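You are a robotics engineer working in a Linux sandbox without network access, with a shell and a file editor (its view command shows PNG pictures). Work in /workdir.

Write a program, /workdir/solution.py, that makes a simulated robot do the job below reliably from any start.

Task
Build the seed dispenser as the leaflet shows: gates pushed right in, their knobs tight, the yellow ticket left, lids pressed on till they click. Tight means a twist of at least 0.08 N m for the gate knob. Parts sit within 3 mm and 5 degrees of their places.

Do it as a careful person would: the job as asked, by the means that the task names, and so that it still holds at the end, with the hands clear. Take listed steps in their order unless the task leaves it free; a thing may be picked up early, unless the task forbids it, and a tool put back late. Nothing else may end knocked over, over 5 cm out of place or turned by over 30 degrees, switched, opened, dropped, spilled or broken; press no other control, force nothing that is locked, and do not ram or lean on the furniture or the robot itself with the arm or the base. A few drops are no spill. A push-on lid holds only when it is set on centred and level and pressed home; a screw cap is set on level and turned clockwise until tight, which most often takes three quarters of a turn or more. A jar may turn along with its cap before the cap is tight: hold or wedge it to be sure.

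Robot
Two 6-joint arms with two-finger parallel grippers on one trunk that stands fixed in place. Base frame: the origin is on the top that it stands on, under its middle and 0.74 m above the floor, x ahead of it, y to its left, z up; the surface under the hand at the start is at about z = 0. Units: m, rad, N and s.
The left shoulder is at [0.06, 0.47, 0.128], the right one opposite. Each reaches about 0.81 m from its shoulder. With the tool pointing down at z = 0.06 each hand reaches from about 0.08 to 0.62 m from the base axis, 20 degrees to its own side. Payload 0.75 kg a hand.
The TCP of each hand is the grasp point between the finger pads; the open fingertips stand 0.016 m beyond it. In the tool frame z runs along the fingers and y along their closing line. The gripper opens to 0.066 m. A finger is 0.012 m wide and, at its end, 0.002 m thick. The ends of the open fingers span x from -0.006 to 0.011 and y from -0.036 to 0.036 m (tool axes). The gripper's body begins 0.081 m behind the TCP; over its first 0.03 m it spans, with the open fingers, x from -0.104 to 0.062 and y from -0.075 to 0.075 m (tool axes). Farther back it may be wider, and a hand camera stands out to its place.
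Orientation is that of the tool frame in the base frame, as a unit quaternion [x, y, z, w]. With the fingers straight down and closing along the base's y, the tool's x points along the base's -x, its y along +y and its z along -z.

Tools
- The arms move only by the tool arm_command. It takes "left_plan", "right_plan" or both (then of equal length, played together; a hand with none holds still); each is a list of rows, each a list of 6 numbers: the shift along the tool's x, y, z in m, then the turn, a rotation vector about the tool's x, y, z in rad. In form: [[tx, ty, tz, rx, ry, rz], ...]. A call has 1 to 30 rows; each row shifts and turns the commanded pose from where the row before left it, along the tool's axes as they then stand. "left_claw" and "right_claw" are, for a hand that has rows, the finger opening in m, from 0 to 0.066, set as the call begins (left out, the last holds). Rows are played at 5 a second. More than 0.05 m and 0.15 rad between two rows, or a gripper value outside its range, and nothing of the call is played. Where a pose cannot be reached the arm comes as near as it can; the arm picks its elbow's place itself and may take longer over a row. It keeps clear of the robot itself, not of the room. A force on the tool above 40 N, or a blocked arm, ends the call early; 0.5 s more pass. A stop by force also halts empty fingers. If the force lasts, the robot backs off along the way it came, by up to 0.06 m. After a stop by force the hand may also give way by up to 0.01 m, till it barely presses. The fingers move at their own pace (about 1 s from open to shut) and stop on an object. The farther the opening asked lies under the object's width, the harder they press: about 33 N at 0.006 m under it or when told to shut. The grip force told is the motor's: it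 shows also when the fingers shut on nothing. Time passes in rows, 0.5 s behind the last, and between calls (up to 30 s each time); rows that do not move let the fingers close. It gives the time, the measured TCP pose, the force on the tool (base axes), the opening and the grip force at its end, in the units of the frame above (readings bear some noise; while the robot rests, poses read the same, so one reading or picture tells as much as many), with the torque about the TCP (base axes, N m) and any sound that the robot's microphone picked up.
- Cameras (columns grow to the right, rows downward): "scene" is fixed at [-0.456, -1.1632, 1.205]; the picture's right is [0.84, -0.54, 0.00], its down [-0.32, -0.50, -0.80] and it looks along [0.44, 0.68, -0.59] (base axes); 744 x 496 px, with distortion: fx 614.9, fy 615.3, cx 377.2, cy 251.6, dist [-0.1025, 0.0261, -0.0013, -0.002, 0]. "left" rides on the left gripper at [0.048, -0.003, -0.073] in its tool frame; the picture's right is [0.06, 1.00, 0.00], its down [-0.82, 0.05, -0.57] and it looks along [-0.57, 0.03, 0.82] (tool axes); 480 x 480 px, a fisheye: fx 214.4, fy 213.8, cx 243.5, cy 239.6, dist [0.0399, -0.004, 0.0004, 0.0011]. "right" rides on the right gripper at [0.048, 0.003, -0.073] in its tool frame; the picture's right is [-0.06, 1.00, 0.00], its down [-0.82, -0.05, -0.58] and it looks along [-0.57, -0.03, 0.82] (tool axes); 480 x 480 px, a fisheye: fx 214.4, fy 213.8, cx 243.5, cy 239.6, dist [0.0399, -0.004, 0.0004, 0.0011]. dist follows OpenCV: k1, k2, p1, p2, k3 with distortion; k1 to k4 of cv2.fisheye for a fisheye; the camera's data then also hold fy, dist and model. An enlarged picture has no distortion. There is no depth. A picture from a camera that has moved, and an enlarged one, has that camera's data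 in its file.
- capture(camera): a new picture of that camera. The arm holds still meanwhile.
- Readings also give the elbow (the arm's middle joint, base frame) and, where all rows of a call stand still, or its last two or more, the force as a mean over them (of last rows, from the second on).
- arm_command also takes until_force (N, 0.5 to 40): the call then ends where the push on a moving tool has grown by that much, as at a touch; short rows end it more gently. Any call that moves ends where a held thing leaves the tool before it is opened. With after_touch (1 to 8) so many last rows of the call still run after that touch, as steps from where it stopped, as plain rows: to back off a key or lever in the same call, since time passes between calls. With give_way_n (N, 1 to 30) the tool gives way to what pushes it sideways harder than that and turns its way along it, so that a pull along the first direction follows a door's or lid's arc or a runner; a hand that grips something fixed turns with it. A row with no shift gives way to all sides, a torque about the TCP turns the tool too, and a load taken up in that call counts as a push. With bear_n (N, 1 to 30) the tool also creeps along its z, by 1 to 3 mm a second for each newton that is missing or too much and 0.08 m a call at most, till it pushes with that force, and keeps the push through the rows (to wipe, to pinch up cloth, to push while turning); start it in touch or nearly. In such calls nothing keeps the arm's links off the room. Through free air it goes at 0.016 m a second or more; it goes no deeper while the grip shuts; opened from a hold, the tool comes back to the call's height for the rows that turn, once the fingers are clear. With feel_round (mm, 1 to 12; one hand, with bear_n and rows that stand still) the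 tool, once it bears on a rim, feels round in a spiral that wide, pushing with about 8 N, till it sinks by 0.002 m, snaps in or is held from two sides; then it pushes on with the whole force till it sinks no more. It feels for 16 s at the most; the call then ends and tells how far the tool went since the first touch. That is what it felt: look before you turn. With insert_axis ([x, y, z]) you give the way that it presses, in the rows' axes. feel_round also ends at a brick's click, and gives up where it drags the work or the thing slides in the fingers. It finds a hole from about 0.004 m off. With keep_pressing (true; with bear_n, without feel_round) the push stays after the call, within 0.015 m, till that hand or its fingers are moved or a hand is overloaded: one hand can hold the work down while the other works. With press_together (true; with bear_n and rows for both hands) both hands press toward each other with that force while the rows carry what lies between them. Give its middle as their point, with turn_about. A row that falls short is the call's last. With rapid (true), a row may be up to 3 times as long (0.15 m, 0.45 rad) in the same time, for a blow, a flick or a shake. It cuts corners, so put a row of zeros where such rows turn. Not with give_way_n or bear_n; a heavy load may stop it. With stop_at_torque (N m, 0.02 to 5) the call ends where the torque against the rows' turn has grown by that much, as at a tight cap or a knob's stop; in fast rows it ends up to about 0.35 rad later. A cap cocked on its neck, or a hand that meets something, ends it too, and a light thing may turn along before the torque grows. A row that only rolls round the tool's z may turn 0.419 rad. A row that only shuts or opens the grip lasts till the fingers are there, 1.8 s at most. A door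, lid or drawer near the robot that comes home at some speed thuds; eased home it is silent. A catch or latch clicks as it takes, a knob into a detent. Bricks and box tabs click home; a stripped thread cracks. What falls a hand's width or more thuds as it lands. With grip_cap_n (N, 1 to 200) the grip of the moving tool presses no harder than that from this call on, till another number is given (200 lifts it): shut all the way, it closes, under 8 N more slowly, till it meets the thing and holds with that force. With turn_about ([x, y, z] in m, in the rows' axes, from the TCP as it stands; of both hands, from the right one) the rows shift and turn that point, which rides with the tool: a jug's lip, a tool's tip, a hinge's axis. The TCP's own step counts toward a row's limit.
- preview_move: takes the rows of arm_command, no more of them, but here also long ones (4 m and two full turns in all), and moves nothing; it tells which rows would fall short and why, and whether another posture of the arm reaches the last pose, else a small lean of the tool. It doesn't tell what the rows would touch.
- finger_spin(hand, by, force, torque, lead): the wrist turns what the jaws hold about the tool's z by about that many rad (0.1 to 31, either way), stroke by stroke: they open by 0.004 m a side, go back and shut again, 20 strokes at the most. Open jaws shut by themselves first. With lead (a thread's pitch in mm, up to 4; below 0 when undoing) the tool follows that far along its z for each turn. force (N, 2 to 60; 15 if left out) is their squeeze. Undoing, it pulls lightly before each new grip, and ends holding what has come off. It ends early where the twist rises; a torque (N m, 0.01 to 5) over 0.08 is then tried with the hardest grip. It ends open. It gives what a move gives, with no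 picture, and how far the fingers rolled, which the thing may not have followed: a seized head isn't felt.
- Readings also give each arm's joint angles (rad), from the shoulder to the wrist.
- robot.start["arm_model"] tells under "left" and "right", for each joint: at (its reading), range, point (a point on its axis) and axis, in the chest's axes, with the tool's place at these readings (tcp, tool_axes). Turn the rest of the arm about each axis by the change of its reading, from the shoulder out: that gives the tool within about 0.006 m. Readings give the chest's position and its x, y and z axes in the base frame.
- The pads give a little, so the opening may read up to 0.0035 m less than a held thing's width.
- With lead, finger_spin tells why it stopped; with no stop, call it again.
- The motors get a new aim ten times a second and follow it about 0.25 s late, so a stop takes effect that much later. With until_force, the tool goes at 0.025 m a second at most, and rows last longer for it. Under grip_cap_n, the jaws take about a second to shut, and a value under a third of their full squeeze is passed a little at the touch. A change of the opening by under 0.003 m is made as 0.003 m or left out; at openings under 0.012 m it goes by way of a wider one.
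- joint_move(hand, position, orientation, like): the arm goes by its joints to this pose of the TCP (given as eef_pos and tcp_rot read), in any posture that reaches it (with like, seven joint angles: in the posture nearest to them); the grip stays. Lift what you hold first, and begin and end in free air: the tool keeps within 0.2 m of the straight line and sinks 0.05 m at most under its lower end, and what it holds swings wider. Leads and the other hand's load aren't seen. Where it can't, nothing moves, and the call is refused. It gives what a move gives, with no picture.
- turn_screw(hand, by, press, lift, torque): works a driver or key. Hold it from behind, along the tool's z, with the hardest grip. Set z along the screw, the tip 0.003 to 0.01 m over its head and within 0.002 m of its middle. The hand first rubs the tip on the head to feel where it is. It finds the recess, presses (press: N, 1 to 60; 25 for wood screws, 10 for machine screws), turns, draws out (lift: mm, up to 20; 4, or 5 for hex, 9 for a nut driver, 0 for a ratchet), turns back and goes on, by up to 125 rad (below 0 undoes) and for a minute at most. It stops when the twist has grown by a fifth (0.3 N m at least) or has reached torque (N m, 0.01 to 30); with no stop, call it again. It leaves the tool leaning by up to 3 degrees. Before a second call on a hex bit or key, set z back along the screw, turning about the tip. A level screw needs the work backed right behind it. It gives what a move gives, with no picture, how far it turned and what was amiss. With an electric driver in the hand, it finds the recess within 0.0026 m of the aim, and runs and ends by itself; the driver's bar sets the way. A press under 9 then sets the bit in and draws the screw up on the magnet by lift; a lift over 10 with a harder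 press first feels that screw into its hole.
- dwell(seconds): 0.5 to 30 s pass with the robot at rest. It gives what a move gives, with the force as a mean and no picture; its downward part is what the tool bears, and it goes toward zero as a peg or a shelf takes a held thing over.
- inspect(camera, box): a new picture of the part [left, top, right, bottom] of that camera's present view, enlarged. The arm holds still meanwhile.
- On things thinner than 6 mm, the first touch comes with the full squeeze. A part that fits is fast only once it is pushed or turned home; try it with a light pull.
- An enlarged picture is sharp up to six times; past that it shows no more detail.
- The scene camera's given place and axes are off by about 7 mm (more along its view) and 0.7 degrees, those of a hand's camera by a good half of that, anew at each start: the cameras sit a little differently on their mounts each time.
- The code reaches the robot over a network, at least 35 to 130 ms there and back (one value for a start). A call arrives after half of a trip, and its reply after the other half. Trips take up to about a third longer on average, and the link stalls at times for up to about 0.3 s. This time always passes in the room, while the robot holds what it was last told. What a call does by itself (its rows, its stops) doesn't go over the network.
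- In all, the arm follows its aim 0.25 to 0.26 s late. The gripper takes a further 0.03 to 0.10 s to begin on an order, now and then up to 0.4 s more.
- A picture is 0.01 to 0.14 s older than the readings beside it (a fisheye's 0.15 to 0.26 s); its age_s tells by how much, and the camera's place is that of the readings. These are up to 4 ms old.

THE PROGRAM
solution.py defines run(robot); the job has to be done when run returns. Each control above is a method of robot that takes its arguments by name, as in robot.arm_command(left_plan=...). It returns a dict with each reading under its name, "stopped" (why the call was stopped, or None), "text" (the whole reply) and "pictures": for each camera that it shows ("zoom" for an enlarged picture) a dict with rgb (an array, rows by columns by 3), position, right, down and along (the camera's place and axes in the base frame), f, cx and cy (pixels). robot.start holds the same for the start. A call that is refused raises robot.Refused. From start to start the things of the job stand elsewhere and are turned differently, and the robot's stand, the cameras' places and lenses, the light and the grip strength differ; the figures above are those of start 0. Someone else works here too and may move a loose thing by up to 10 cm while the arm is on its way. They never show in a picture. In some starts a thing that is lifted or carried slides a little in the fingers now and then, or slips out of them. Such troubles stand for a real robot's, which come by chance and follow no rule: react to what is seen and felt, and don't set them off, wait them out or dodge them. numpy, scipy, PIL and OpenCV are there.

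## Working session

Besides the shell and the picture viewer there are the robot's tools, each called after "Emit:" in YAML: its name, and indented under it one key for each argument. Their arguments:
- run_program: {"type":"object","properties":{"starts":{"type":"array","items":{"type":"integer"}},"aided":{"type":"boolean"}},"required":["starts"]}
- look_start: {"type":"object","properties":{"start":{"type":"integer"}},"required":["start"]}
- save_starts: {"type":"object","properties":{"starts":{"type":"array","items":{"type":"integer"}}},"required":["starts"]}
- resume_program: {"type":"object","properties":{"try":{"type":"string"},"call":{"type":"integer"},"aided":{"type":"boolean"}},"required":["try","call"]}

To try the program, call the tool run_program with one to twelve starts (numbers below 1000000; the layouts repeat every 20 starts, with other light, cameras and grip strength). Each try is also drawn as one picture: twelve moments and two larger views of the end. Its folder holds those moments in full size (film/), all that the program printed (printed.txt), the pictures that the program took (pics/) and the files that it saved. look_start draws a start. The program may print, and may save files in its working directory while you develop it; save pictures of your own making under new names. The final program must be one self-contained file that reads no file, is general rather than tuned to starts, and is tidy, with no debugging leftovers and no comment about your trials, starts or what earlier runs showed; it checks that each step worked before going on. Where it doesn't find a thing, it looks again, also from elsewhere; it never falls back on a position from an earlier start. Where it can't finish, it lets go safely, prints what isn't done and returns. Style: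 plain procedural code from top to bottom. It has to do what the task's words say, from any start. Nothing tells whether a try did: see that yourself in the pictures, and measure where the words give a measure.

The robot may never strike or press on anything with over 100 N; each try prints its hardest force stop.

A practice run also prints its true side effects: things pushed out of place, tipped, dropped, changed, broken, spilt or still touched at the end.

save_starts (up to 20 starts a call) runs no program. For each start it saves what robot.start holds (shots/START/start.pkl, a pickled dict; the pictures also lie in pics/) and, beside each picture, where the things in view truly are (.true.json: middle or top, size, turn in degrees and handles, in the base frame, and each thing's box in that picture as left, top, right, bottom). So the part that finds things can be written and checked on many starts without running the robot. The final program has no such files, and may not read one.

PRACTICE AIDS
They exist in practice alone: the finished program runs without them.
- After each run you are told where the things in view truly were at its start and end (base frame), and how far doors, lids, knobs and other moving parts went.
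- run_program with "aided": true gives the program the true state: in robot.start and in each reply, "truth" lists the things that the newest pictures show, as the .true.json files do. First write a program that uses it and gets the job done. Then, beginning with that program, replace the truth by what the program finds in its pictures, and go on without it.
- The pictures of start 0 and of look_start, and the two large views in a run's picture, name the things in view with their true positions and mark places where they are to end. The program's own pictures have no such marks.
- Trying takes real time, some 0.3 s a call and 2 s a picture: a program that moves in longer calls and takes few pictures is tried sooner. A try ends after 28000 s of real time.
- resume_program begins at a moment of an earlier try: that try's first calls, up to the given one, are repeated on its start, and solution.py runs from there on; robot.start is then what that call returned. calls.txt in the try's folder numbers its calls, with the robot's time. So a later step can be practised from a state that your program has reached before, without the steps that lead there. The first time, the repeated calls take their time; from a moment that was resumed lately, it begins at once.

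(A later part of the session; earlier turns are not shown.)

```bash
cd /workdir/dev; cat geom.py edge.py
```

```text
import numpy as np
import cv2
from scipy.spatial import ConvexHull
from scipy.spatial.transform import Rotation

MM = 0.001
DEG = np.pi / 180


# ---------------------------------------------------------------- poses

def pose(x=0.0, y=0.0, z=0.0, yaw=0.0, pitch=0.0, roll=0.0):
    """A 4x4 pose from a place in m and angles in degrees."""
    T = np.eye(4)
    T[:3, :3] = Rotation.from_euler("ZYX", [yaw, pitch, roll], degrees=True).as_matrix()
    T[:3, 3] = x, y, z
    return T


def inv(T):
    U = np.eye(4)
    U[:3, :3] = T[:3, :3].T
    U[:3, 3] = -T[:3, :3].T @ T[:3, 3]
    return U


def carry(T, points):
    return np.asarray(points) @ T[:3, :3].T + T[:3, 3]


def twist(d):
    """The pose made of the shift d[:3] and the rotation vector d[3:]."""
    T = np.eye(4)
    T[:3, :3] = Rotation.from_rotvec(d[3:]).as_matrix()
    T[:3, 3] = d[:3]
    return T


def untwist(T):
    return np.r_[T[:3, 3], Rotation.from_matrix(T[:3, :3]).as_rotvec()]


def skew(v):
    return np.array([[0, -v[2], v[1]], [v[2], 0, -v[0]], [-v[1], v[0], 0]])


def adjoint(T):
    """Takes a small motion in the frame T to the same motion in T's parent frame."""
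    A = np.zeros((6, 6))
    A[:3, :3] = A[3:, 3:] = T[:3, :3]
    A[:3, 3:] = skew(T[:3, 3]) @ T[:3, :3]
    return A


def spread(shift, turn):
    """A pose covariance from standard deviations in mm and degrees."""
    return np.diag(np.r_[np.ones(3) * shift * MM, np.ones(3) * turn * DEG] ** 2)


def yaw_of(T):
    return np.degrees(np.arctan2(T[1, 0], T[0, 0]))


# ---------------------------------------------------------------- solid models

def box(x0, x1, y0, y1, z0, z1):
    return [(x, y, z) for x in (x0, x1) for y in (y0, y1) for z in (z0, z1)]


def slab(x, y, dx, dy, z0, z1):
    return box(x - dx / 2, x + dx / 2, y - dy / 2, y + dy / 2, z0, z1)


def prism(outline, z0, z1):
    return [(x, y, z) for x, y in outline for z in (z0, z1)]


def frame(x, y, dx, dy, hx, hy, z0, z1, bevel=0.0):
    """Four walls, dx by dy outside, round a hole of hx by hy whose upper edge may be bevelled."""
    def section(outer, inner):
        top = [(inner / 2, z1 - bevel), (inner / 2 + bevel, z1)] if bevel else [(inner / 2, z1)]
        return [(inner / 2, z0), (outer / 2, z0), (outer / 2, z1)] + top
    return [[(x + s * a, y + b, z) for a, z in section(dx, hx) for b in (-dy / 2, dy / 2)] for s in (-1, 1)] + \
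           [[(x + b, y + s * a, z) for a, z in section(dy, hy) for b in (-dx / 2, dx / 2)] for s in (-1, 1)]


def faces_of(corners):
    planes = []
    for plane in ConvexHull(corners).equations:
        if not any(np.allclose(plane, other, atol=1e-6) for other in planes):
            planes.append(plane)
    return np.array(planes)


def stack_planes(solids):
    planes = [faces_of(corners) for corners in solids]
    most = max(len(p) for p in planes)
    return np.array([np.vstack([p] + [p[:1]] * (most - len(p))) for p in planes])


def build_model(solids, clear=(), spacing=2.0):
    """Points along the creases of a union of convex solids, given by their corners in mm."""
    every = [np.array(s, float) * MM for s in list(solids) + list(clear)]
    planes = stack_planes(every)
    points, tangents, source = [], [], []
    for k, corners in enumerate(every):
        faces = faces_of(corners)
        on = np.abs(corners @ faces[:, :3].T + faces[:, 3]) < 1e-7
        for i in range(len(corners)):
            for j in range(i):
                if (on[i] & on[j]).sum() < 2:
                    continue
                way = corners[j] - corners[i]
                length = np.linalg.norm(way)
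                count = int(round(length / (spacing * MM)))
                for t in (np.arange(count) + 0.5) / max(count, 1):
                    points.append(corners[i] + t * way)
                    tangents.append(way / length)
                    source.append((k, i, j, t))
    points, tangents = np.array(points), np.array(tangents)
    u = np.cross(tangents, np.eye(3)[np.abs(tangents).argmin(1)])
    u /= np.linalg.norm(u, axis=1, keepdims=True)
    v = np.cross(tangents, u)
    filled = np.zeros(len(points), int)
    for a in (np.arange(24) + 0.5) * np.pi / 12:
        probe = points + 0.1 * MM * (np.cos(a) * u + np.sin(a) * v)
        filled += ((planes[:, :, :3] @ probe.T + planes[:, :, 3:]).max(1) < 0).any(0)
    keep = np.flatnonzero((filled != 12) & (filled < 24))
    cells = np.c_[np.round(points[keep] / (0.5 * MM)), np.round(np.abs(tangents[keep]))]
    keep = keep[np.sort(np.unique(cells, axis=0, return_index=True)[1])]
    return {"points": points[keep], "tangents": tangents[keep], "source": [source[i] for i in keep],
            "opaque": planes[:len(solids)], "planes": planes, "solids": every}


def hidden(points, eye, planes):
    """Which points a set of convex solids hides from the eye."""
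    if not len(planes) or not len(points):
        return np.zeros(len(points), bool)
    a = (planes[:, :, :3] @ points.T + planes[:, :, 3:] + 0.05 * MM).astype(np.float32)
    b = (planes[:, :, :3] @ eye + planes[:, :, 3]).astype(np.float32)[:, :, None]
    closing = a - b
    t = a / np.where(np.abs(closing) < 1e-9, -1e-9, closing)
    enter = np.where(closing > 1e-9, t, 0).max(1).clip(0)
    leave = np.where(closing > 1e-9, 1, t).min(1).clip(None, 1)
    return (enter < leave).any(0)


def merge(placed):
    """One model made of several (model, pose) pairs."""
    most = max(m["opaque"].shape[1] for m, T in placed)
    opaque = [np.concatenate([m["opaque"]] + [m["opaque"][:, :1]] * (most - m["opaque"].shape[1]), 1) @ inv(T)
              for m, T in placed]
    return {"points": np.vstack([carry(T, m["points"]) for m, T in placed]), "opaque": np.vstack(opaque),
            "tangents": np.vstack([m["tangents"] @ T[:3, :3].T for m, T in placed])}
from geom import *


# ---------------------------------------------------------------- fitting models to pictures

def project(view, points):
    return points[..., :2] / points[..., 2:] * view["f"] + [view["cx"], view["cy"]]


def prepare(picture):
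    """Adds the picture's tones, stretched in the shadows, and the grain of their slopes."""
    view = dict(picture)
    view["tone"] = cv2.GaussianBlur(np.log(picture["rgb"].astype(np.float32) + 40), (0, 0), 0.7)
    slope = np.linalg.norm(view["tone"][:, 2:] - view["tone"][:, :-2], axis=2) / 2
    view["grain"] = max(0.003, float(np.median(slope)))
    return view


def sight(view, model, T, blockers=(), margin=3):
    """The model's visible crease points at the pose T (camera frame), with their picture normals and
    how far they move along these for a small motion of the model."""
    X = carry(T, model["points"])
    X[:, 2] = X[:, 2].clip(0.005)
    uv = project(view, X)
    size = view["rgb"].shape[1::-1]
    index = np.flatnonzero((X[:, 2] > 0.01) & (uv > margin).all(1) & (uv < np.subtract(size, margin + 1)).all(1))
    index = index[~hidden(model["points"][index], inv(T)[:3, 3], model["opaque"])]
    for other, U in blockers:
        back = inv(U)
        index = index[~hidden(carry(back, X[index]), back[:3, 3], other["opaque"])]
    X, uv = X[index], uv[index]
    way = model["tangents"][index] @ T[:3, :3].T
    flat = way[:, :2] - X[:, :2] / X[:, 2:] * way[:, 2:]
    length = np.linalg.norm(flat, axis=1) + 1e-9
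    normal = np.c_[-flat[:, 1], flat[:, 0]] / length[:, None]
    pull = np.c_[normal, -(normal * X[:, :2]).sum(1) / X[:, 2]] * (view["f"] / X[:, 2:]) @ T[:3, :3]
    return {"index": index, "uv": uv, "normal": normal, "weight": length.clip(0, 1),
            "J": np.c_[pull, np.cross(model["points"][index], pull)]}


def edges_along(view, uv, normal, reach):
    """For each point, the strength (0 to 1) and exact offset of the picture's edges along its normal."""
    steps = np.arange(-reach - 2, reach + 3, dtype=np.float32)
    side = np.c_[normal[:, 1], -normal[:, 0]]
    slopes = []
    for aside in (-3, -1.5, 0, 1.5, 3):
        at = (uv + aside * side)[:, None, :] + steps[None, :, None] * normal[:, None, :]
        line = cv2.remap(view["tone"], at.astype(np.float32), None, cv2.INTER_LINEAR, borderMode=cv2.BORDER_REPLICATE)
        slopes.append((line[:, 2:] - line[:, :-2]) / 2)
    slope = np.linalg.norm(sum(slopes), axis=2) / 5
    uneven = np.linalg.norm(slopes[0] + slopes[1] - slopes[3] - slopes[4], axis=2) / 4
    before, here, after = slope[:, :-2], slope[:, 1:-1], slope[:, 2:]
    clean = (here - uneven[:, 1:-1] - 0.5 * view["grain"]).clip(0)
    strength = np.where((here > before) & (here >= after), clean ** 2 / (clean ** 2 + (3 * view["grain"]) ** 2), 0)
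    strength *= 0.6 + 0.4 * here / (here + 0.1)
    offset = steps[2:-2] + (0.5 * (after - before) / np.maximum(2 * here - before - after, 1e-6)).clip(-0.5, 0.5)
    return strength, offset


def gather(views, model, T, blockers):
    """sight() for several views, whose entry 'eye' is the camera's pose in the frame of T."""
    return [sight(v, model, inv(v["eye"]) @ T, [(m, inv(v["eye"]) @ U) for m, U in blockers]) for v in views]


def measure(views, seen, reach):
    found = [edges_along(v, s["uv"], s["normal"], reach) for v, s in zip(views, seen) if len(s["uv"])]
    weight = np.concatenate([s["weight"] for s in seen])
    return np.vstack([f[0] for f in found]) * weight[:, None], np.vstack([f[1] for f in found]), weight


def attraction(strength, offset, width):
    """For each place along a point's normal: how well the best edge nearby suits, and where it is."""
    span = int(2.5 * width) + 1
    size = strength.shape[1]
    padded = np.pad(strength, ((0, 0), (span, span)))
    where = np.pad(offset, ((0, 0), (span, span)))
    best, power, target = np.zeros_like(strength), np.zeros_like(strength), np.zeros_like(offset)
    for k in range(2 * span + 1):
        value = padded[:, k:k + size] * np.float32(np.exp(-0.5 * ((k - span) / width) ** 2))
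        better = value > best
        best = np.where(better, value, best)
        power = np.where(better, padded[:, k:k + size], power)
        target = np.where(better, where[:, k:k + size], target)
    return power, target


def settle(A, strength, offset, z, widths, keep, centre=0):
    """Moves many guesses z (whitened pose changes) to their nearest fits; the best come first."""
    rows = np.arange(len(A))
    reach = strength.shape[1] // 2
    outer = (A[:, :, None] * A[:, None, :]).reshape(len(A), -1)
    share = min(1.0, 60 / len(A))
    for width, count in zip(widths, keep):
        power, target = attraction(strength, offset, width)
        for step in range(5):
            s = z @ A.T
            cell = np.rint(s + reach).astype(int).clip(0, 2 * reach)
            aim = target[rows, cell]
            w = power[rows, cell] * np.exp(-0.5 * ((aim - s) / width) ** 2) * share
            score = w.sum(1) - 0.25 * ((z + centre) ** 2).sum(1)
            if step in (0, 4):
                order = np.argsort(-score)[:count]
                z, w, aim, score = z[order], w[order], aim[order], score[order]
            if step < 4:
                w = w / width ** 2
                H = (w @ outer).reshape(len(z), A.shape[1], -1) + np.eye(A.shape[1])
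                z = np.linalg.solve(H, ((w * aim) @ A - centre)[:, :, None])[:, :, 0]
    return z, score, H[0]


def polish(views, model, T, prior, root, blockers):
    """The nearest fit to T, its covariance, and how much of the model it finds in the pictures."""
    for widths in ((2.0, 1.2), (1.0, 0.7)):
        seen = gather(views, model, T, blockers)
        J = np.vstack([s["J"] for s in seen])
        if len(J) < 12:
            return {"pose": T, "cov": root @ root.T, "match": 0.0, "score": 0.0, "count": len(J)}
        strength, offset, weight = measure(views, seen, 6)
        centre = np.linalg.solve(root, untwist(inv(prior) @ T))
        z, score, H = settle(J @ root, strength, offset, np.zeros((1, 6)), widths, (1, 1), centre)
        T = T @ twist(root @ z[0])
    near = (strength * np.exp(-0.5 * (offset - (J @ root @ z[0])[:, None]) ** 2)).max(1)
    match = near.sum() / weight.sum()
    return {"pose": T, "cov": root @ np.linalg.inv(H) @ root.T, "match": match, "count": len(J),
            "score": 60 * match - 0.25 * ((centre + z[0]) ** 2).sum()}


def fit(views, model, prior, cov, blockers=()):
    """The model's pose that suits the pictures best, near a prior pose with the covariance cov (model axes)."""
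    root = np.linalg.cholesky(cov + 1e-12 * np.eye(6))
    seen = gather(views, model, prior, blockers)
    total = sum(len(s["uv"]) for s in seen)
    if total < 12:
        return {"pose": prior, "cov": cov, "match": 0.0, "score": 0.0, "count": total}
    dice = np.random.default_rng(0)
    for s in seen:
        chosen = dice.random(len(s["uv"])) < 400 / total
        s.update({key: value[chosen] for key, value in s.items()})
    A = np.vstack([s["J"] for s in seen]) @ root
    blur = np.percentile(np.linalg.norm(A, axis=1), 80)
    strength, offset, _ = measure(views, seen, int(np.clip(3 * blur, 6, 90)))
    width = float(np.clip(blur / 5, 1.5, 5))
    z = dice.normal(size=(5000 if blur > 4 else 300, 6)) * 1.2
    z[0] = 0
    z = settle(A.astype(np.float32), strength, offset, z.astype(np.float32), (width, 0.6 * width + 0.4, 1.2), (300, 100, 60))[0]
    starts = []
    for guess in z:
        if len(starts) < 3 and all(np.sqrt(np.mean((A @ (guess - other)) ** 2)) > 1.5 for other in starts):
            starts.append(guess)
    fits = [polish(views, model, prior @ twist(root @ guess), prior, root, blockers) for guess in starts]
    return max(fits, key=lambda f: f["score"])


def edge_maps(view, cell):
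    """For eight directions, how near each place of the picture lies to an edge that runs that way.
    The maps are coarser than the picture by the factor cell."""
    shrink = max(1.0, cell / 2.5)
    tone = view["tone"]
    if shrink > 1:
        tone = cv2.resize(tone, None, fx=1 / shrink, fy=1 / shrink, interpolation=cv2.INTER_AREA)
    gx, gy = cv2.Sobel(tone, cv2.CV_32F, 1, 0, scale=0.125), cv2.Sobel(tone, cv2.CV_32F, 0, 1, scale=0.125)
    xx, yy, xy = [cv2.GaussianBlur(p.sum(2), (0, 0), 0.8) for p in (gx * gx, gy * gy, gx * gy)]
    power = np.hypot(xx - yy, 2 * xy)
    angle = 0.5 * np.arctan2(2 * xy, xx - yy)
    strength = power / (power + max(0.025, 4 * view["grain"]) ** 2)
    radius = cell / shrink
    disc = cv2.getStructuringElement(cv2.MORPH_ELLIPSE, (2 * int(0.5 * radius + 0.5) + 1,) * 2)
    maps = []
    for k in range(8):
        near = cv2.dilate(strength * np.cos(angle - k * np.pi / 8) ** 16, disc)
        near = cv2.GaussianBlur(near, (0, 0), 0.6 * radius) - 0.6 * cv2.GaussianBlur(near, (0, 0), 4 * radius)
        maps.append(np.pad(near[1:-1, 1:-1], 1))
    return np.array(maps), shrink


def sweep(view, model, around, reach, turn, step=0.003, most=6):
    """Likely poses of a model that is shifted by up to reach (along x and y) and turned by up to
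    turn degrees from the pose around, staying on its level."""
    back = inv(view["eye"])
    depth = max(0.05, carry(back, around[:3, 3])[2])
    maps, shrink = edge_maps(view, step * view["f"] / depth)
    rows, columns = maps.shape[1:]
    grid = np.stack(np.meshgrid(*[np.arange(-r, r + step / 2, step) for r in np.ones(2) * reach]), -1)
    shifts = (grid.reshape(-1, 2) @ back[:3, :2].T).astype(np.float32)
    radius = np.percentile(np.linalg.norm(model["points"][:, :2], axis=1), 80)
    count = int(np.ceil(turn * DEG * radius / (1.3 * step)))
    found = []
    wide = dict(view, f=1.0, cx=50.0, cy=50.0, rgb=np.empty((100, 100, 0)))
    for yaw in np.linspace(-turn, turn, 2 * count + 1):
        T = pose(*around[:3, 3]) @ pose(yaw=yaw) @ pose(*-around[:3, 3]) @ around
        seen = sight(wide, model, back @ T)
        usable = np.flatnonzero(seen["weight"] > 0.4)
        if len(usable) < 8:
            continue
        chosen = usable[np.linspace(0, len(usable) - 1, min(len(usable), 130)).astype(int)]
        layer = np.rint(np.arctan2(seen["normal"][chosen, 1], seen["normal"][chosen, 0]) * 8 / np.pi).astype(int) % 8
        X = carry(back @ T, model["points"][seen["index"][chosen]]).astype(np.float32)
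        scale = np.float32(view["f"] / shrink) / (X[:, 2:] + shifts[:, 2]).clip(0.01)
        u = ((X[:, :1] + shifts[:, 0]) * scale + np.float32((view["cx"] + 0.5) / shrink)).clip(0, columns - 1)
        v = ((X[:, 1:2] + shifts[:, 1]) * scale + np.float32((view["cy"] + 0.5) / shrink)).clip(0, rows - 1)
        cells = (layer[:, None].astype(np.int32) * rows + v.astype(np.int32)) * columns + u.astype(np.int32)
        score = maps.ravel()[cells].mean(0).reshape(grid.shape[:2])
        for i, j in np.argwhere((score == cv2.dilate(score, np.ones((5, 5)))) & (score > 0.6 * score.max())):
            found.append((score[i, j], pose(*grid[i, j]) @ T))
    best = []
    for score, T in sorted(found, key=lambda f: -f[0]):
        if all(np.linalg.norm(untwist(inv(T) @ other) * [1, 1, 1, radius, radius, radius]) > 3 * step for other in best):
            best.append(T)
            if len(best) == most:
                break
    return best
```

```bash
cd /workdir/dev; cat models0.py par.json tools.py kin.py base.py mont.py
```

```text
from geom import *
from types import SimpleNamespace as NS
def foot(p):
    return [slab(0,0,140,200,0,p.h)]+frame(p.sx,p.sy,p.so,p.sw,p.si,p.sj,p.h,36,p.bv)+frame(p.sx,-p.sy,p.so,p.sw,p.si,p.sj,p.h,36,p.bv)+frame(p.rx,0,p.ro,p.rw,p.ri,p.rj,p.h,p.rh),[]
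def panel(p): return [slab(0,0,90,12,0,112)],[]
def pan(p): return frame(0,0,100,140,p.i,p.j,0,18)+[slab(0,0,100,140,0,p.f)],[]
def grid(p): return frame(0,0,93,133,p.i,p.j,0,13)+[slab(0,k*p.pitch,93,p.b,0,p.bh) for k in(-2,-1,0,1,2)],[]
def bracket(p):
    s=[box(-49,p.h0,-94,94,p.d0,p.d1),box(p.h1,49,-94,94,p.d0,p.d1),box(-49,49,-p.y0,p.y0,p.d0,p.d1)]
    for k in(-1,1): s+=[box(-49,49,k*p.y1,k*94,p.d0,p.d1),box(-49,49,k*p.e,k*94,0,p.d1)]
    return s+[box(p.l0,p.l1,-p.ly,p.ly,p.d1,48)],[]
def spout(p):
    s=frame(0,0,p.t,p.t,p.h,p.h,0,p.z1)+frame(0,0,p.c,p.c,p.ci,p.ci,p.z4,64,p.bv)+frame(0,0,56,56,p.h,p.h,p.z3,p.z4)
    s+=frame(0,0,56,56,p.h,p.h,p.z1,p.z2)+[box(-38,-28,-28,28,p.z1,p.z2),box(p.stop,28,-28,28,p.z2,p.z3)]
    for k in(-1,1): s+=[prism([(-38,k*28),(-38,k*p.m),(p.mx,k*p.g),(28,k*p.g),(28,k*28)],p.z2,p.z3)]
    return s,[]
def gate(p):
    o=[(-49,-p.a),(-49,p.a),(p.ax,20),(p.bx,20),(49,p.b),(49,-p.b),(p.bx,-20),(p.ax,-20)]
    return [prism(o,0,p.t),slab(p.px,0,p.pw,p.pv,p.t,p.ph),prism([(p.px+p.r*np.cos(a),p.r*np.sin(a)) for a in np.arange(6)*np.pi/3],p.ph,27)],[]
def hopper(p):
    x0=p.x1-p.L
    s=frame(p.kx,0,p.ko,p.kw,p.ki,p.kj,p.kz0,p.kz1,p.kb)+[slab(p.kx,0,p.ko,p.kw,p.kz0,p.kz0+2)]
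    for k in(-1,1):
        for m in(-1,1):
            s+=[[(p.cx+m*a,k*y,z) for a,z in[(p.g,p.cz0),(p.go,p.cz0),(p.go,p.cz1),(p.go-p.ct,p.cz1),(p.g,p.cz2)] for y in(p.cy,p.W/2-p.w)]]
    c=frame(p.x1-p.L/2,0,p.L,p.W,p.L-2*p.w,p.W-2*p.w,p.zb,115)+frame(0,0,p.n,p.n,p.n-2*p.w,p.n-2*p.w,0,p.zn)
    return s,c
def pane(p): return [slab(0,0,p.t,51,0,62)],[]
def ticket(p): return [slab(0,0,p.t,43,0,45)],[]
def lid(p): return [slab(0,0,p.a,p.b,p.z0,p.z1),slab(0,0,p.pa,p.pb,0,p.z0),slab(0,0,p.ha,p.hb,p.z1,p.z2)],[]
def knob(p): return [prism([(p.r*np.cos(a),p.r*np.sin(a)) for a in np.arange(12)*np.pi/6],0,p.h)],[]
def prack(p): return frame(0,0,p.a,p.b,91,61,0,p.h)+[slab(0,0,p.a,35,0,p.h)],[]
def rack(p): return [slab(0,0,p.a,p.b,0,p.h)],[]
PAR=dict(foot=dict(bv=1,h=12,sx=0,sy=84,so=100,sw=22,si=92,sj=14,rx=0,ro=109,rw=149,ri=103,rj=143,rh=17),panel={},pan=dict(i=95,j=135,f=2),grid=dict(i=85,j=125,pitch=21,b=4,bh=13),
 bracket=dict(h0=-18,h1=20,y0=21,y1=59,d0=14,d1=32,e=74,l0=40,l1=45,ly=60),
 spout=dict(t=36,h=30,z1=34,z2=38,z3=44,z4=49,c=50,cy=50,bv=1,ci=43,cj=43,stop=25,m=24,mx=-32,g=21),
 gate=dict(a=10,ax=-39,bx=45,b=17,t=4,px=-35,pw=16,pv=16,ph=17,r=3),
 hopper=dict(x1=37,L=74,W=58,w=2,kx=-43,ko=10,kw=51,ki=4.3,kj=44.5,kz0=94,kz1=107,kb=1,cx=-26,g=2.1,go=4.6,ct=1,cz0=40,cz1=105,cz2=102,cy=23,zb=36,n=41,zn=15),
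 pane=dict(t=3),ticket=dict(t=3),lid=dict(a=78,b=58,z0=6,z1=10,pa=70,pb=52,ha=34,hb=8,z2=24),knob=dict(r=13,h=20),prack=dict(a=110,b=80,h=20),rack=dict(a=150,b=65,h=16))
import os,json
if os.path.exists('/workdir/dev/par.json'):
    for k,v in json.load(open('/workdir/dev/par.json')).items(): PAR[k].update(v)
def solids(n,par=None): return globals()[n](NS(**(par or PAR[n])))
def model(n,par=None,spacing=2.0):
    s,c=solids(n,par); return build_model(s,c,spacing)
{"foot": {"bv": 0.8689166273901107, "h": 11.994044961082203, "sx": 0.4057600864981192, "sy": 85.37680783057316, "so": 99.78859875077289, "sw": 20.77141382537081, "si": 91.49544719487878, "sj": 12.198518060685235, "rx": -0.6502208516100395, "ro": 105.82589275264803, "rw": 147.4047826379852, "ri": 104.41345183272915, "rj": 142.15943257598008, "rh": 17.34778424126131}, "bracket": {"h0": -18.8, "h1": 18.8, "y0": 26.3, "y1": 63.7, "d0": 16, "d1": 32, "e": 74.6, "l0": 41, "l1": 45, "ly": 59}, "pan": {"i": 95.6, "j": 135.6, "f": 2}, "grid": {"i": 85.5, "j": 126, "pitch": 21.2, "b": 4, "bh": 13}, "gate": {"a": 11.94880249652294, "ax": -39.10136024256232, "bx": 46.272559159118956, "b": 16.720333738245035, "t": 3.6380867538655215, "px": -36.062494895165145, "pw": 15.740442711840958, "pv": 15.39114377670339, "ph": 16.84372775487301, "r": 2.975416035710598}, "spout": {"t": 35.83622353274114, "h": 28.03103513020329, "z1": 36.228601310678286, "z2": 39.53577599576458, "z3": 45.21754394445601, "z4": 49.05061726127972, "c": 48.994872858822404, "cy": 49.10000000000178, "bv": 1.029984037496262, "ci": 40.58939303305476, "cj": 42.000000000001776, "stop": 25.000000000001776, "m": 22.979360218398188, "mx": -34.03738281441771, "g": 20.300010482863122}, "lid": {"a": 76, "b": 58, "z0": 6.611571895771423, "z1": 8.80858516533437, "pa": 68.0305522564606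, "pb": 50.13940993413051, "ha": 30.308090328975734, "hb": 6.825589398510489, "z2": 23.091255048009234}, "hopper": {"x1": 37.94033220333311, "L": 76.01505012294288, "W": 58, "w": 3.0596650262919223, "kx": -42.58578669188265, "ko": 9.909947647717715, "kw": 49.948803455452015, "ki": 5.2014087432946265, "kj": 45.377819773023134, "kz0": 88.4344848265151, "kz1": 103.97078981978001, "kb": -0.08936399222404362, "cx": -22.05543319366462, "g": 1.925227483946451, "go": 4.899503914414016, "ct": 1.0038079584345945, "cz0": 39.98673879212787, "cz1": 106.97026144614212, "cz2": 105.00591125607325, "cy": 21.982114709266305, "zb": 39.825117999228006, "n": 40.05478178523066, "zn": 15.765138851723304}, "rack": {"a": 151.254526721251, "b": 64.89761760245595, "h": 15.68555158966502}}import json,glob,sys
from PIL import Image
from geom import *
np.set_printoptions(precision=3,suppress=True,linewidth=200)
def load(f):
    p=json.load(open(f[:-4]+'.json'));p['rgb']=np.array(Image.open(f).convert('RGB'));p['file']=f
    R=np.c_[p['right'],p['down'],p['along']];u,_,v=np.linalg.svd(R);C=np.eye(4);C[:3,:3]=u@v;C[:3,3]=p['position'];p['C']=C
    return p
def proj(p,X): return X[...,:2]/X[...,2:]*p['f']+[p['cx'],p['cy']]
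def overlay(p,items,scale=2,crop=True,gamma=0.75,rot=None):
    im=(255*(p['rgb']/255.)**gamma).astype(np.uint8)
    im=cv2.resize(im,None,fx=scale,fy=scale,interpolation=cv2.INTER_CUBIC);allp=[]
    for m,T in items:
        v=~hidden(m['points'],inv(T)[:3,3],m['opaque']);uv=(proj(p,carry(T,m['points'][v]))+.5)*scale-.5;allp.append(uv)
        for x,y in np.round(uv).astype(int):
            if 0<=x<im.shape[1] and 0<=y<im.shape[0]: im[y,x]=(255,0,0); im[y,max(x-1,0)]=(255,0,0)
    if crop:
        a=np.vstack(allp);lo=np.maximum(a.min(0)-25,0).astype(int);hi=np.maximum(a.max(0)+25,lo+10).astype(int);im=im[lo[1]:hi[1],lo[0]:hi[0]]
    if rot or (rot is None and p['rgb'].shape[1]==480): im=im[::-1,::-1]
    return np.ascontiguousarray(im)
def sheet(ims,out,cols=3,size=520):
    M=np.zeros((size*((len(ims)+cols-1)//cols),size*cols,3),np.uint8)
    for k,i in enumerate(ims):
        if not i.size: continue
        s=size/max(i.shape[:2]);i=cv2.resize(i,(int(i.shape[1]*s),int(i.shape[0]*s)),interpolation=cv2.INTER_AREA if s<1 else cv2.INTER_LINEAR)
        M[size*(k//cols):,size*(k%cols):][:i.shape[0],:i.shape[1]]=i
    Image.fromarray(M).save(out)
def back(p,uv,z):
    d=p['C'][:3,:3]@np.r_[(np.array(uv,float)-[p['cx'],p['cy']])/p['f'],1];return p['C'][:3,3]+d*(z-p['C'][2,3])/d[2]
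from geom import *
def fk(h,q):
    # q: 6 joint angles; returns TCP pose and the joint frames
    s=1 if h=='right' else -1
    Ry=lambda a:twist(np.r_[0,0,0,0,a,0]);Rz=lambda a:twist(np.r_[0,0,0,0,0,a])
    F=[];T=pose(.06,-.47*s,.128);F.append((T[:3,3],T[:3,2]*s));T=T@Rz(q[0]*s)
    F.append((T[:3,3],T[:3,1]));T=T@Ry(q[1])@pose(.05955,0,.3)
    F.append((T[:3,3],T[:3,1]));T=T@Ry(q[2])@pose(0,0,.3)
    F.append((T[:3,3],T[:3,2]*s));T=T@Rz(q[3]*s)
    F.append((T[:3,3],T[:3,1]));T=T@Ry(q[4])
    F.append((T[:3,3],T[:3,2]*s));T=T@Rz(q[5]*s)@pose(0,0,.1997)
    return T,F
def jac(h,q):
    T,F=fk(h,q);return np.array([np.r_[np.cross(a,T[:3,3]-p),a] for p,a in F]).T
def q6(r,h): return np.array(r[h+'_joint angles'])[[0,1,3,4,5,6]]
def tcp(r,h):
    T=np.eye(4);T[:3,:3]=Rotation.from_quat(r[h+'_tcp_rot']).as_matrix();T[:3,3]=r[h+'_eef_pos'];return T
def dpose(A,B): return np.r_[B[:3,3]-A[:3,3],Rotation.from_matrix(B[:3,:3]@A[:3,:3].T).as_rotvec()]
import numpy as np, json, pickle
from scipy.spatial.transform import Rotation as Rot
np.set_printoptions(precision=4,suppress=True,linewidth=200)
S={}
def pose(r,h):
    T=np.eye(4);T[:3,:3]=Rot.from_quat(r[h+'_tcp_rot']).as_matrix();T[:3,3]=r[h+'_eef_pos'];return T
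def mk(p,yaw=0,pitch=0,roll=0):
    T=np.eye(4);T[:3,3]=p
    T[:3,:3]=Rot.from_euler('ZYX',[yaw,pitch,roll],degrees=True).as_matrix()@np.diag([-1,1,-1.])
    return T
def rows(A,B,step=0.04,ang=0.14):
    d=B[:3,3]-A[:3,3]; w=Rot.from_matrix(A[:3,:3].T@B[:3,:3]).as_rotvec()
    n=int(max(1,np.ceil(np.linalg.norm(d)/step),np.ceil(np.linalg.norm(w)/ang)))
    out=[];R=A[:3,:3]
    for i in range(n):
        out.append([float(x) for x in list(R.T@d/n)+list(w/n)]);R=R@Rot.from_rotvec(w/n).as_matrix()
    return out
def init(robot):
    S['r']=robot.start;S['robot']=robot
    for h in('left','right'):S[h]=pose(robot.start,h)
def diff(A,B):
    return np.r_[(B[:3,3]-A[:3,3])*1000,np.degrees(Rot.from_matrix(B[:3,:3]@A[:3,:3].T).as_rotvec())].round(1)
def go(h,B,claw=None,**k):
    rr=rows(S[h],B)
    for i in range(0,len(rr),30):
        a={h+'_plan':rr[i:i+30]}
        if claw is not None:a[h+'_claw']=claw
        r=S['robot'].arm_command(**a,**k)
    S[h]=B;S['r']=r
    if S.get('v'): print(h,'go',B[:3,3],'err',diff(B,pose(r,h)),'F',r[h+'_force'],'t',r['clock'],r['stopped'],list(r.get('pictures',{})))
    return r
import cv2
SH={'left':np.array([0.06,0.47,0.128]),'right':np.array([0.06,-0.47,0.128])}
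def reach(h,T):
    w=T[:3,3]-0.2*T[:3,2]-SH[h]; return np.linalg.norm(w)
def camT(h):
    p=S['robot'].start['pictures'][h];C=np.eye(4);C[:3,:3]=np.c_[p['right'],p['down'],p['along']];C[:3,3]=p['position']
    return np.linalg.inv(pose(S['robot'].start,h))@C
def fish(p,xy):
    xy=np.asarray(xy,float);r=np.linalg.norm(xy,axis=-1,keepdims=True)+1e-9;t=np.arctan(r);k=p['dist']
    td=t*(1+k[0]*t**2+k[1]*t**4+k[2]*t**6+k[3]*t**8)
    return xy/r*td*[p['f'],p['fy']]+[p['cx'],p['cy']]
def zoom(h,P,rad):
    p=S['robot'].start['pictures'][h]
    if h=='scene':
        v=np.array([p['right'],p['down'],p['along']])@(np.array(P)-p['position']);n=v[:2]/v[2];n=n*(1+p['dist'][0]*(n@n));c=n*p['f']+[p['cx'],p['cy']]
        w=max(rad/v[2]*p['f'],41)
        box=[c[0]-w*1.5,c[1]-w,c[0]+w*1.5,c[1]+w];box=np.clip(box,0,[744,496,744,496])
    else:
        C=pose(S['r'],h)@camT(h);v=C[:3,:3].T@(np.array(P)-C[:3,3]);c=fish(p,v[:2]/v[2]);w=rad/np.linalg.norm(v)*p['f']
        box=np.clip([c[0]-w,c[1]-w,c[0]+w,c[1]+w],0,480)
    return S['robot'].inspect(camera=h,box=[int(b) for b in box])
def look(h,P,dist,yaw,pitch,roll,off=0.03):
    T=mk([0,0,0],yaw,pitch,roll);T[:3,3]=np.array(P)-T[:3,:3]@np.array([off,0,dist-0.073]);return T
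import sys
from PIL import Image, ImageDraw
def mont(files,out,cols=2,scale=1.0,rot=False):
    ims=[Image.open(f).convert('RGB') for f in files]
    if rot: ims=[i.rotate(180) for i in ims]
    ims=[i.resize((int(i.width*scale),int(i.height*scale)),Image.LANCZOS) for i in ims]
    w=max(i.width for i in ims);h=max(i.height for i in ims)
    M=Image.new('RGB',(w*cols,h*((len(ims)+cols-1)//cols)))
    for k,i in enumerate(ims):
        ImageDraw.Draw(i).text((3,3),files[k].split('/')[-1],fill=(255,0,255))
        M.paste(i,(w*(k%cols),h*(k//cols)))
    M.save(out)
if __name__=='__main__':
    mont(sys.argv[4:],sys.argv[1],int(sys.argv[2]),abs(float(sys.argv[3])),float(sys.argv[3])<0)
```

View /workdir/start0/pics/000_scene.png

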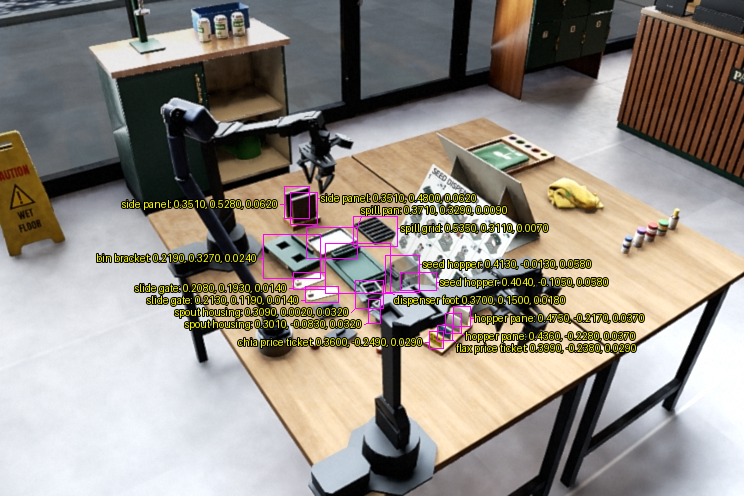

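```bash
cd /workdir; ls shots/1 shots/1/pics; cat shots/1/pics/000_scene.true.json | head -c 3500; echo; for r in runs/*; do echo $r; ls $r; ls $r/pics | wc -l; done; cat dev/t4.py dev/t7.py
```

```text
shots/1:
pics
start.pkl

shots/1/pics:
000_left.json
000_left.png
000_left.true.json
000_right.json
000_right.png
000_right.true.json
000_scene.json
000_scene.png
000_scene.true.json
{"time_s": 0.0, "things": [{"name": "dispenser foot", "centre": [0.421, 0.105, 0.018], "size": [0.2, 0.14, 0.036], "yaw": -88.0, "tilt": 0, "foot_top_z": [0.0, 0.036], "box": [332, 234, 406, 322]}, {"name": "bin bracket", "centre": [0.247, 0.308, 0.024], "size": [0.188, 0.098, 0.048], "yaw": -114.0, "tilt": 0, "foot_top_z": [0.0, 0.048], "box": [251, 217, 297, 290]}, {"name": "spill pan", "centre": [0.415, 0.282, 0.009], "size": [0.14, 0.1, 0.018], "yaw": 0.0, "tilt": 0, "foot_top_z": [0.0, 0.018], "box": [304, 205, 374, 257]}, {"name": "spill grid", "centre": [0.6, 0.226, 0.007], "size": [0.133, 0.093, 0.013], "yaw": -109.0, "tilt": 0, "foot_top_z": [0.0, 0.013], "box": [388, 192, 423, 228]}, {"name": "side panel", "centre": [0.451, 0.434, 0.062], "size": [0.012, 0.09, 0.112], "yaw": -67.0, "tilt": 0, "foot_top_z": [0.006, 0.118], "box": [304, 164, 325, 198]}, {"name": "spout housing", "centre": [0.361, -0.05, 0.032], "size": [0.056, 0.066, 0.064], "yaw": -80.0, "tilt": 0, "foot_top_z": [0.0, 0.064], "box": [380, 307, 406, 350]}, {"name": "slide gate", "centre": [0.273, 0.138, 0.014], "size": [0.04, 0.098, 0.027], "yaw": -105.0, "tilt": 0, "foot_top_z": [0.0, 0.027], "box": [296, 284, 342, 310]}, {"name": "seed hopper", "centre": [0.489, -0.049, 0.058], "size": [0.058, 0.085, 0.115], "yaw": -91.0, "tilt": 0, "foot_top_z": [0.0, 0.115], "box": [444, 260, 480, 320]}, {"name": "hopper pane", "centre":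 [0.449, -0.253, 0.037], "size": [0.051, 0.003, 0.062], "yaw": -86.0, "tilt": 2, "foot_top_z": [0.006, 0.068], "box": [491, 367, 518, 400]}, {"name": "chia price ticket", "centre": [0.37, -0.258, 0.029], "size": [0.043, 0.003, 0.045], "yaw": -86.0, "tilt": 0, "foot_top_z": [0.006, 0.051], "box": [464, 397, 485, 424]}, {"name": "side panel", "centre": [0.469, 0.39, 0.062], "size": [0.012, 0.09, 0.112], "yaw": -67.0, "tilt": 0, "foot_top_z": [0.006, 0.118], "box": [321, 160, 345, 205]}, {"name": "spout housing", "centre": [0.367, -0.147, 0.032], "size": [0.056, 0.066, 0.064], "yaw": -98.0, "tilt": 0, "foot_top_z": [0.0, 0.064], "box": [445, 347, 457, 377]}, {"name": "slide gate", "centre": [0.268, 0.064, 0.014], "size": [0.04, 0.098, 0.027], "yaw": -90.0, "tilt": 0, "foot_top_z": [0.0, 0.027], "box": [311, 306, 357, 339]}, {"name": "seed hopper", "centre": [0.469, -0.141, 0.058], "size": [0.058, 0.085, 0.115], "yaw": -96.0, "tilt": 0, "foot_top_z": [0.0, 0.115], "box": [450, 294, 506, 354]}, {"name": "hopper pane", "centre": [0.489, -0.25, 0.037], "size": [0.051, 0.003, 0.062], "yaw": -86.0, "tilt": 2, "foot_top_z": [0.006, 0.068], "box": [505, 354, 533, 387]}, {"name": "flax price ticket", "centre": [0.41, -0.256, 0.029], "size": [0.043, 0.003, 0.045], "yaw": -86.0, "tilt": 0, "foot_top_z": [0.006, 0.051], "box": [478, 384, 501, 411]}]}
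runs/002_start1
pics
6
runs/003_start1
calls.txt
film
film.png
pics
printed.txt
solution.py
18
runs/004_start1
calls.txt
film
film.png
pics
printed.txt
solution.py
22
runs/005_start1
calls.txt
film
film.png
pics
printed.txt
solution.py
96
runs/006_start1
calls.txt
film
film.png
log.pkl
pics
printed.txt
solution.py
126
runs/007_start1
calls.txt
film
film.png
pics
printed.txt
solution.py
60
from pfit import *; from t1 import tp; from kin import *
log,st=pickle.load(open('/workdir/runs/006_start1/log.pkl','rb'))
parts=[('foot',tp(.421,.105,-88)),('bracket',tp(.247,.308,-114)),('pan',tp(.415,.282,0)),('grid',tp(.6,.226,-109)),('gate',tp(.268,.064,-90)),('gate',tp(.273,.138,-105)),('spout',tp(.361,-.05,-80,0,.005)),('spout',tp(.367,-.147,-98,0,.005)),('lid',pose(.211,-.129,0,2)),('lid',pose(.222,-.014,0,-8))]
Ms={n:model(n,spacing=3) for n,_ in parts};P=[T for _,T in parts];P0=list(P)
def camof(p):
    R=np.c_[p['right'],p['down'],p['along']];u,_,v=np.linalg.svd(R);C=np.eye(4);C[:3,:3]=u@v;C[:3,3]=p['position'];return C
print([(dpose(fk(l['h'],q6(l['r'],l['h']))[0],tcp(l['r'],l['h']))*1000).round(1) for l in log[:2]+log[-2:]])
W=merge([(Ms[n],T) for n,T in parts[:8]]);O=pose(.36,.1,0);Wc=merge([(W,inv(O))])
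for l in log:
    v=prepare(l['p']);v['C']=v['eye']=camof(l['p']);l['v']=v
    A=adjoint(inv(O)@v['C']);c=A@spread(3,1.5)@A.T
    r=max([fit([v],Wc,T,c*.4) for T in sweep(v,Wc,O,.04,3,step=.005,most=2)],key=lambda r:r['match']);r=fit([v],Wc,r['pose'],c*.1)
    l['Ct']=O@inv(r['pose'])@v['C'];l['m']=r['match']
for it in range(4):
    for k,(n,_) in enumerate(parts):
        vs=[dict(l['v'],eye=l['Ct']) for l in log if l['tag']=='rand' and l['m']>.35]
        r=fit(vs,Ms[n],P[k],spread((2,2,.01),(.01,.01,2)) if it<1 else spread((.5,.5,.01),(.01,.01,.5)));P[k]=r['pose']
    W=merge([(Ms[n],T) for (n,_),T in zip(parts,P)]);Wc=merge([(W,inv(O))])
    for l in log:
        v=dict(l['v'],eye=l['Ct']);r=polish([v],Wc,O,O,np.linalg.cholesky(spread(5,2)),());l['Ct']=O@inv(r['pose'])@l['Ct'];l['m']=r['match']
for k in range(len(P)): print(parts[k][0],(untwist(inv(P0[k])@P[k])*[1e3,1e3,1e3,57,57,57]).round(2))
for l in log: l['C']=l['v']['C'];del l['v'],l['p']
pickle.dump(log,open('cal1.pkl','wb'))
for l in log:
    h=l['h'];q=q6(l['r'],h);T=tcp(l['r'],h);Tt=l['Ct']@inv(l['C'])@T;d=dpose(T,Tt)
    print(h[0],'%.2f'%l['m'],q.round(2),'dq',np.degrees(np.linalg.solve(jac(h,q),d)).round(2),'dx',(d[:3]*1000).round(1),l['tag'])
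from pfit import *; from t1 import W,D,tp
from scipy.optimize import least_squares
E='/workdir/runs/007_start1/pics/'
files=[E+'020_zoom.png',E+'014_zoom.png',E+'037_zoom.png',D+'069_zoom.png'];org=[(0,0),(768,0),(0,768),(768,768)]
pts=[{'tFL':(152,205),'tFR':(367,405),'tBR':(640,124),'tBL':(422,14),'fFR':(395,610),'fBR':(611,343),'fBL':(431,216),'hFL':(131,284),'hFR':(309,476),'hBR':(354,429),'gFR':(321,517),'pFL':(228,196),'pBL':(251,177)},
{'tFL':(916,156),'tFR':(1117,205),'tBR':(1273,89),'tBL':(1104,68),'fFL':(949,436),'fFR':(1142,535),'fBR':(1280,335),'bFR':(1159,600),'nFR':(1155,546),'nBR':(1231,481),'bFL':(1034,526),'hFL':(901,220),'hFR':(1076,275),'hBR':(1104,253),'gFR':(1080,352),'gFL':(910,281)},
{'tFR':(163,978),'tBR':(484,961),'fFR':(149,1360),'fBR':(501,1305),'fBL':(430,1193),'fFL':(162,1224),'nFR':(233,1445),'nBR':(416,1412),'bFR':(236,1527),'pFR':(216,1005),'pBR':(247,1005),'cFR':(205,1342),'cBR':(252,1336),'hFR':(113,1027)},
{'tFL':(918,1243),'tFR':(1117,1276),'tBR':(1142,860),'tBL':(980,885),'fFR':(1316,1251),'fBR':(1299,921),'fBL':(1147,934),'hFL':(960,1296),'hFR':(1136,1348),'gFR':(1186,1332),'hBR':(1140,1291),'bFR':(1347,1152),'bBR':(1337,1006),'pBL':(976,1138),'pFL':(971,1172),'pBR':(1135,1156),'pFR':(1132,1198),'cFR':(1301,1184),'cBR':(1301,1151)}]
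G=dict(t=[-36,36,28,115],f=[-37,37,29,37],h=[-47,-37,25,106],g=[-47,-37,25,91],p=[-25,-18,24,105],b=[-20,20,20,0],n=[-20,20,20,15],c=[-27,-17,26,40]);K=list(G)
V=[load(f) for f in files];T0=[inv(v['C'])@W['hopper'] for v in V]
def res(x):
    g=x[:32].reshape(8,4);r=[(g[0,3]-115)*10,g[5,3]*10,(g[0,0]+g[0,1])*10,(g[3,1]+37)*.1]
    for i,v in enumerate(V):
        T=T0[i]@twist(x[32+6*i:38+6*i]*.01)
        for k,uv in pts[i].items():
            a=g[K.index(k[0])];X=np.array([a[0] if k[1]=='F' else a[1],a[2]*(1 if k[2]=='L' else -1),a[3]])*MM
            r+=list(proj(v,carry(T,X))-(479-((np.array(uv)-org[i]+.5)/1.6-.5)))
    return np.array(r)
s=least_squares(res,np.r_[np.ravel([G[k] for k in K]),np.zeros(24)],loss='soft_l1');print(np.abs(s.fun).mean(),np.abs(s.fun).max())
for k,a in zip(K,s.x[:32].reshape(8,4)):print(k,a.round(1))
r=s.fun[4:].reshape(-1,2);names=[(i,k) for i in range(4) for k in pts[i]]
print([(names[i],r[i].round(0)) for i in np.argsort(-np.abs(r).max(1))[:5]])
PAR['hopper'].update(x1=38,L=76,W=58,w=2,kx=-42.5,ko=9.6,kw=50.5,ki=3.7,kj=44,kz0=88.5,kz1=104,kb=.8,cx=-22.1,g=2,go=4.5,ct=1.2,cz0=40,cz1=107.4,cz2=104.5,cy=23.5,zb=39.3,n=40,zn=15.5)
obs=[[prepare(v),T0[i]@twist(s.x[32+6*i:38+6*i]*.01)] for i,v in enumerate(V)]
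F=lambda a,b:[D+'%03d_zoom.png'%k for k in a]+[E+'%03d_zoom.png'%k for k in b]
obs=pfit('hopper',obs,fixed=('W',));
obs+=init('hopper',F([13,66],[25,31,8]),W['hopper'],reach=.025,turn=4)
obs=pfit('hopper',obs,fixed=('W',));m=model('hopper',spacing=1)
sheet([overlay(v,[(m,T)],2) for v,T in [obs[i] for i in (0,2,3,4,6,7)]],'/tmp/a.png')
```

```bash
cd /workdir; ls runs/003_start1/pics runs/004_start1/pics | tr '\n' ' '; cat runs/004_start1/calls.txt | cut -c1-200 | head -30; cat solution.py
```

```text
runs/003_start1/pics: 000_left.json 000_left.png 000_right.json 000_right.png 000_scene.json 000_scene.png 001_zoom.json 001_zoom.png 002_zoom.json 002_zoom.png 003_zoom.json 003_zoom.png 004_zoom.json 004_zoom.png 005_zoom.json 005_zoom.png 006_zoom.json 006_zoom.png  runs/004_start1/pics: 000_left.json 000_left.png 000_right.json 000_right.png 000_scene.json 000_scene.png 011_scene.json 011_scene.png 012_zoom.json 012_zoom.png 013_zoom.json 013_zoom.png 014_zoom.json 014_zoom.png 015_zoom.json 015_zoom.png 016_zoom.json 016_zoom.png 017_zoom.json 017_zoom.png 018_zoom.json 018_zoom.png 1 1.2 s arm_command
2 1.9 s arm_command
3 2.7 s arm_command
4 3.4 s arm_command
5 6.0 s arm_command
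6 7.2 s arm_command
7 9.3 s arm_command
8 10.1 s arm_command
9 10.8 s arm_command
10 10.9 s capture
11 10.9 s inspect
12 11.0 s inspect
13 11.0 s inspect
14 11.1 s inspect
15 11.1 s inspect
16 11.2 s inspect
17 11.2 s inspect
import numpy as np, json, pickle
from scipy.spatial.transform import Rotation as Rot
np.set_printoptions(precision=4,suppress=True,linewidth=200)
S={}
def pose(r,h):
    T=np.eye(4);T[:3,:3]=Rot.from_quat(r[h+'_tcp_rot']).as_matrix();T[:3,3]=r[h+'_eef_pos'];return T
def mk(p,yaw=0,pitch=0,roll=0):
    T=np.eye(4);T[:3,3]=p
    T[:3,:3]=Rot.from_euler('ZYX',[yaw,pitch,roll],degrees=True).as_matrix()@np.diag([-1,1,-1.])
    return T
def rows(A,B,step=0.04,ang=0.14):
    d=B[:3,3]-A[:3,3]; w=Rot.from_matrix(A[:3,:3].T@B[:3,:3]).as_rotvec()
    n=int(max(1,np.ceil(np.linalg.norm(d)/step),np.ceil(np.linalg.norm(w)/ang)))
    out=[];R=A[:3,:3]
    for i in range(n):
        out.append([float(x) for x in list(R.T@d/n)+list(w/n)]);R=R@Rot.from_rotvec(w/n).as_matrix()
    return out
def init(robot):
    S['r']=robot.start;S['robot']=robot
    for h in('left','right'):S[h]=pose(robot.start,h)
def diff(A,B):
    return np.r_[(B[:3,3]-A[:3,3])*1000,np.degrees(Rot.from_matrix(B[:3,:3]@A[:3,:3].T).as_rotvec())].round(1)
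def go(h,B,claw=None,**k):
    rr=rows(S[h],B)
    for i in range(0,len(rr),30):
        a={h+'_plan':rr[i:i+30]}
        if claw is not None:a[h+'_claw']=claw
        r=S['robot'].arm_command(**a,**k)
    S[h]=B;S['r']=r
    if S.get('v'): print(h,'go',B[:3,3],'err',diff(B,pose(r,h)),'F',r[h+'_force'],'t',r['clock'],r['stopped'],list(r.get('pictures',{})))
    return r
import cv2
SH={'left':np.array([0.06,0.47,0.128]),'right':np.array([0.06,-0.47,0.128])}
def reach(h,T):
    w=T[:3,3]-0.2*T[:3,2]-SH[h]; return np.linalg.norm(w)
def camT(h):
    p=S['robot'].start['pictures'][h];C=np.eye(4);C[:3,:3]=np.c_[p['right'],p['down'],p['along']];C[:3,3]=p['position']
    return np.linalg.inv(pose(S['robot'].start,h))@C
def fish(p,xy):
    xy=np.asarray(xy,float);r=np.linalg.norm(xy,axis=-1,keepdims=True)+1e-9;t=np.arctan(r);k=p['dist']
    td=t*(1+k[0]*t**2+k[1]*t**4+k[2]*t**6+k[3]*t**8)
    return xy/r*td*[p['f'],p['fy']]+[p['cx'],p['cy']]
def zoom(h,P,rad):
    p=S['robot'].start['pictures'][h]
    if h=='scene':
        v=np.array([p['right'],p['down'],p['along']])@(np.array(P)-p['position']);n=v[:2]/v[2];n=n*(1+p['dist'][0]*(n@n));c=n*p['f']+[p['cx'],p['cy']]
        w=max(rad/v[2]*p['f'],41)
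        box=[c[0]-w*1.5,c[1]-w,c[0]+w*1.5,c[1]+w];box=np.clip(box,0,[744,496,744,496])
    else:
        C=pose(S['r'],h)@camT(h);v=C[:3,:3].T@(np.array(P)-C[:3,3]);c=fish(p,v[:2]/v[2]);w=rad/np.linalg.norm(v)*p['f']
        box=np.clip([c[0]-w,c[1]-w,c[0]+w,c[1]+w],0,480)
    return S['robot'].inspect(camera=h,box=[int(b) for b in box])
def look(h,P,dist,yaw,pitch,roll,off=0.03):
    T=mk([0,0,0],yaw,pitch,roll);T[:3,3]=np.array(P)-T[:3,:3]@np.array([off,0,dist-0.073]);return T
def run(robot):
    init(robot)
    go('right',mk([0.34,-0.09,0.26]));go('left',mk([0.37,0.19,0.26]));go('left',mk([0.25,0.45,0.26]))
    h='right'
    def shot(tag,P,rad,h='right'):
        robot.dwell(seconds=0.5);zoom(h,P,rad);print('PIC',tag)
    sp=[.361,-.05,.04];sp2=[.367,-.147,.04];hp=[.469,-.141,.07];lid=[.215,-.124,.01];kn=[.254,-.198,.01]
    for tag,P,rad,d,yaw,pitch,roll,off in[('hop',hp,.08,.21,0,-65,0,0.0),('hop',hp,.08,.20,30,-45,0,0.0),('hop',hp,.07,.2,40,-20,0,0.0),('hop',[.455,-.141,.11],.045,.15,30,-25,0,0.0),('hop',[.455,-.141,.11],.045,.15,0,-25,0,0.0),('hop',hp,.08,.21,75,-60,0,0.0),
        ('sp',sp2,.055,.16,0,-55,0,0.0),('sp',sp2,.055,.16,10,-20,0,0.0),('sp',sp2,.055,.17,60,-50,0,0.0),('sp',sp,.055,.17,20,-50,0,0.0),
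        ('lid',lid,.05,.16,80,-45,0,0.0),('lid',lid,.05,.15,45,-45,0,0.0),('lid',lid,.05,.15,45,0,0,0.0),('kn',kn,.025,.13,80,-45,0,0.0),('kn',kn,.025,.13,80,0,0,0.02)]:
        T=look(h,P,d,yaw,pitch,roll,off)
        if reach(h,T)>.6: print('skip',tag);continue
        U=T.copy();U[2,3]+=.08
        go(h,U);go(h,T);shot(tag,P,rad);go(h,U)
    go(h,mk([0.25,-0.55,0.1]))
    for o in(.066,.045,.025,.0):
        go(h,S[h],claw=o);robot.dwell(seconds=1);r=robot.inspect(camera=h,box=[143,150,343,330]);print('PIC fing',robot.dwell(seconds=.5)['right_opening'])
        robot.capture(camera=h)
    go(h,mk([0.25,-0.45,0.25]),claw=.066)
    go(h,mk([0.25,-0.05,0.22],90,-60))
    for yaw in(0,90,45):
        go('left',mk([0.25,0.15,0.22],yaw),claw=.03);shot('ext',[.25,.15,.28],.12)
    go('left',mk([0.25,0.15,0.22],0),claw=.066);shot('ext',[.25,.15,.28],.12)
```

```bash
cd /workdir; python dev/mont.py /tmp/a.png 4 0.5 runs/004_start1/pics/*.png; python dev/mont.py /tmp/b.png 3 0.7 runs/003_start1/pics/*.png
```

```text
(no output)
```

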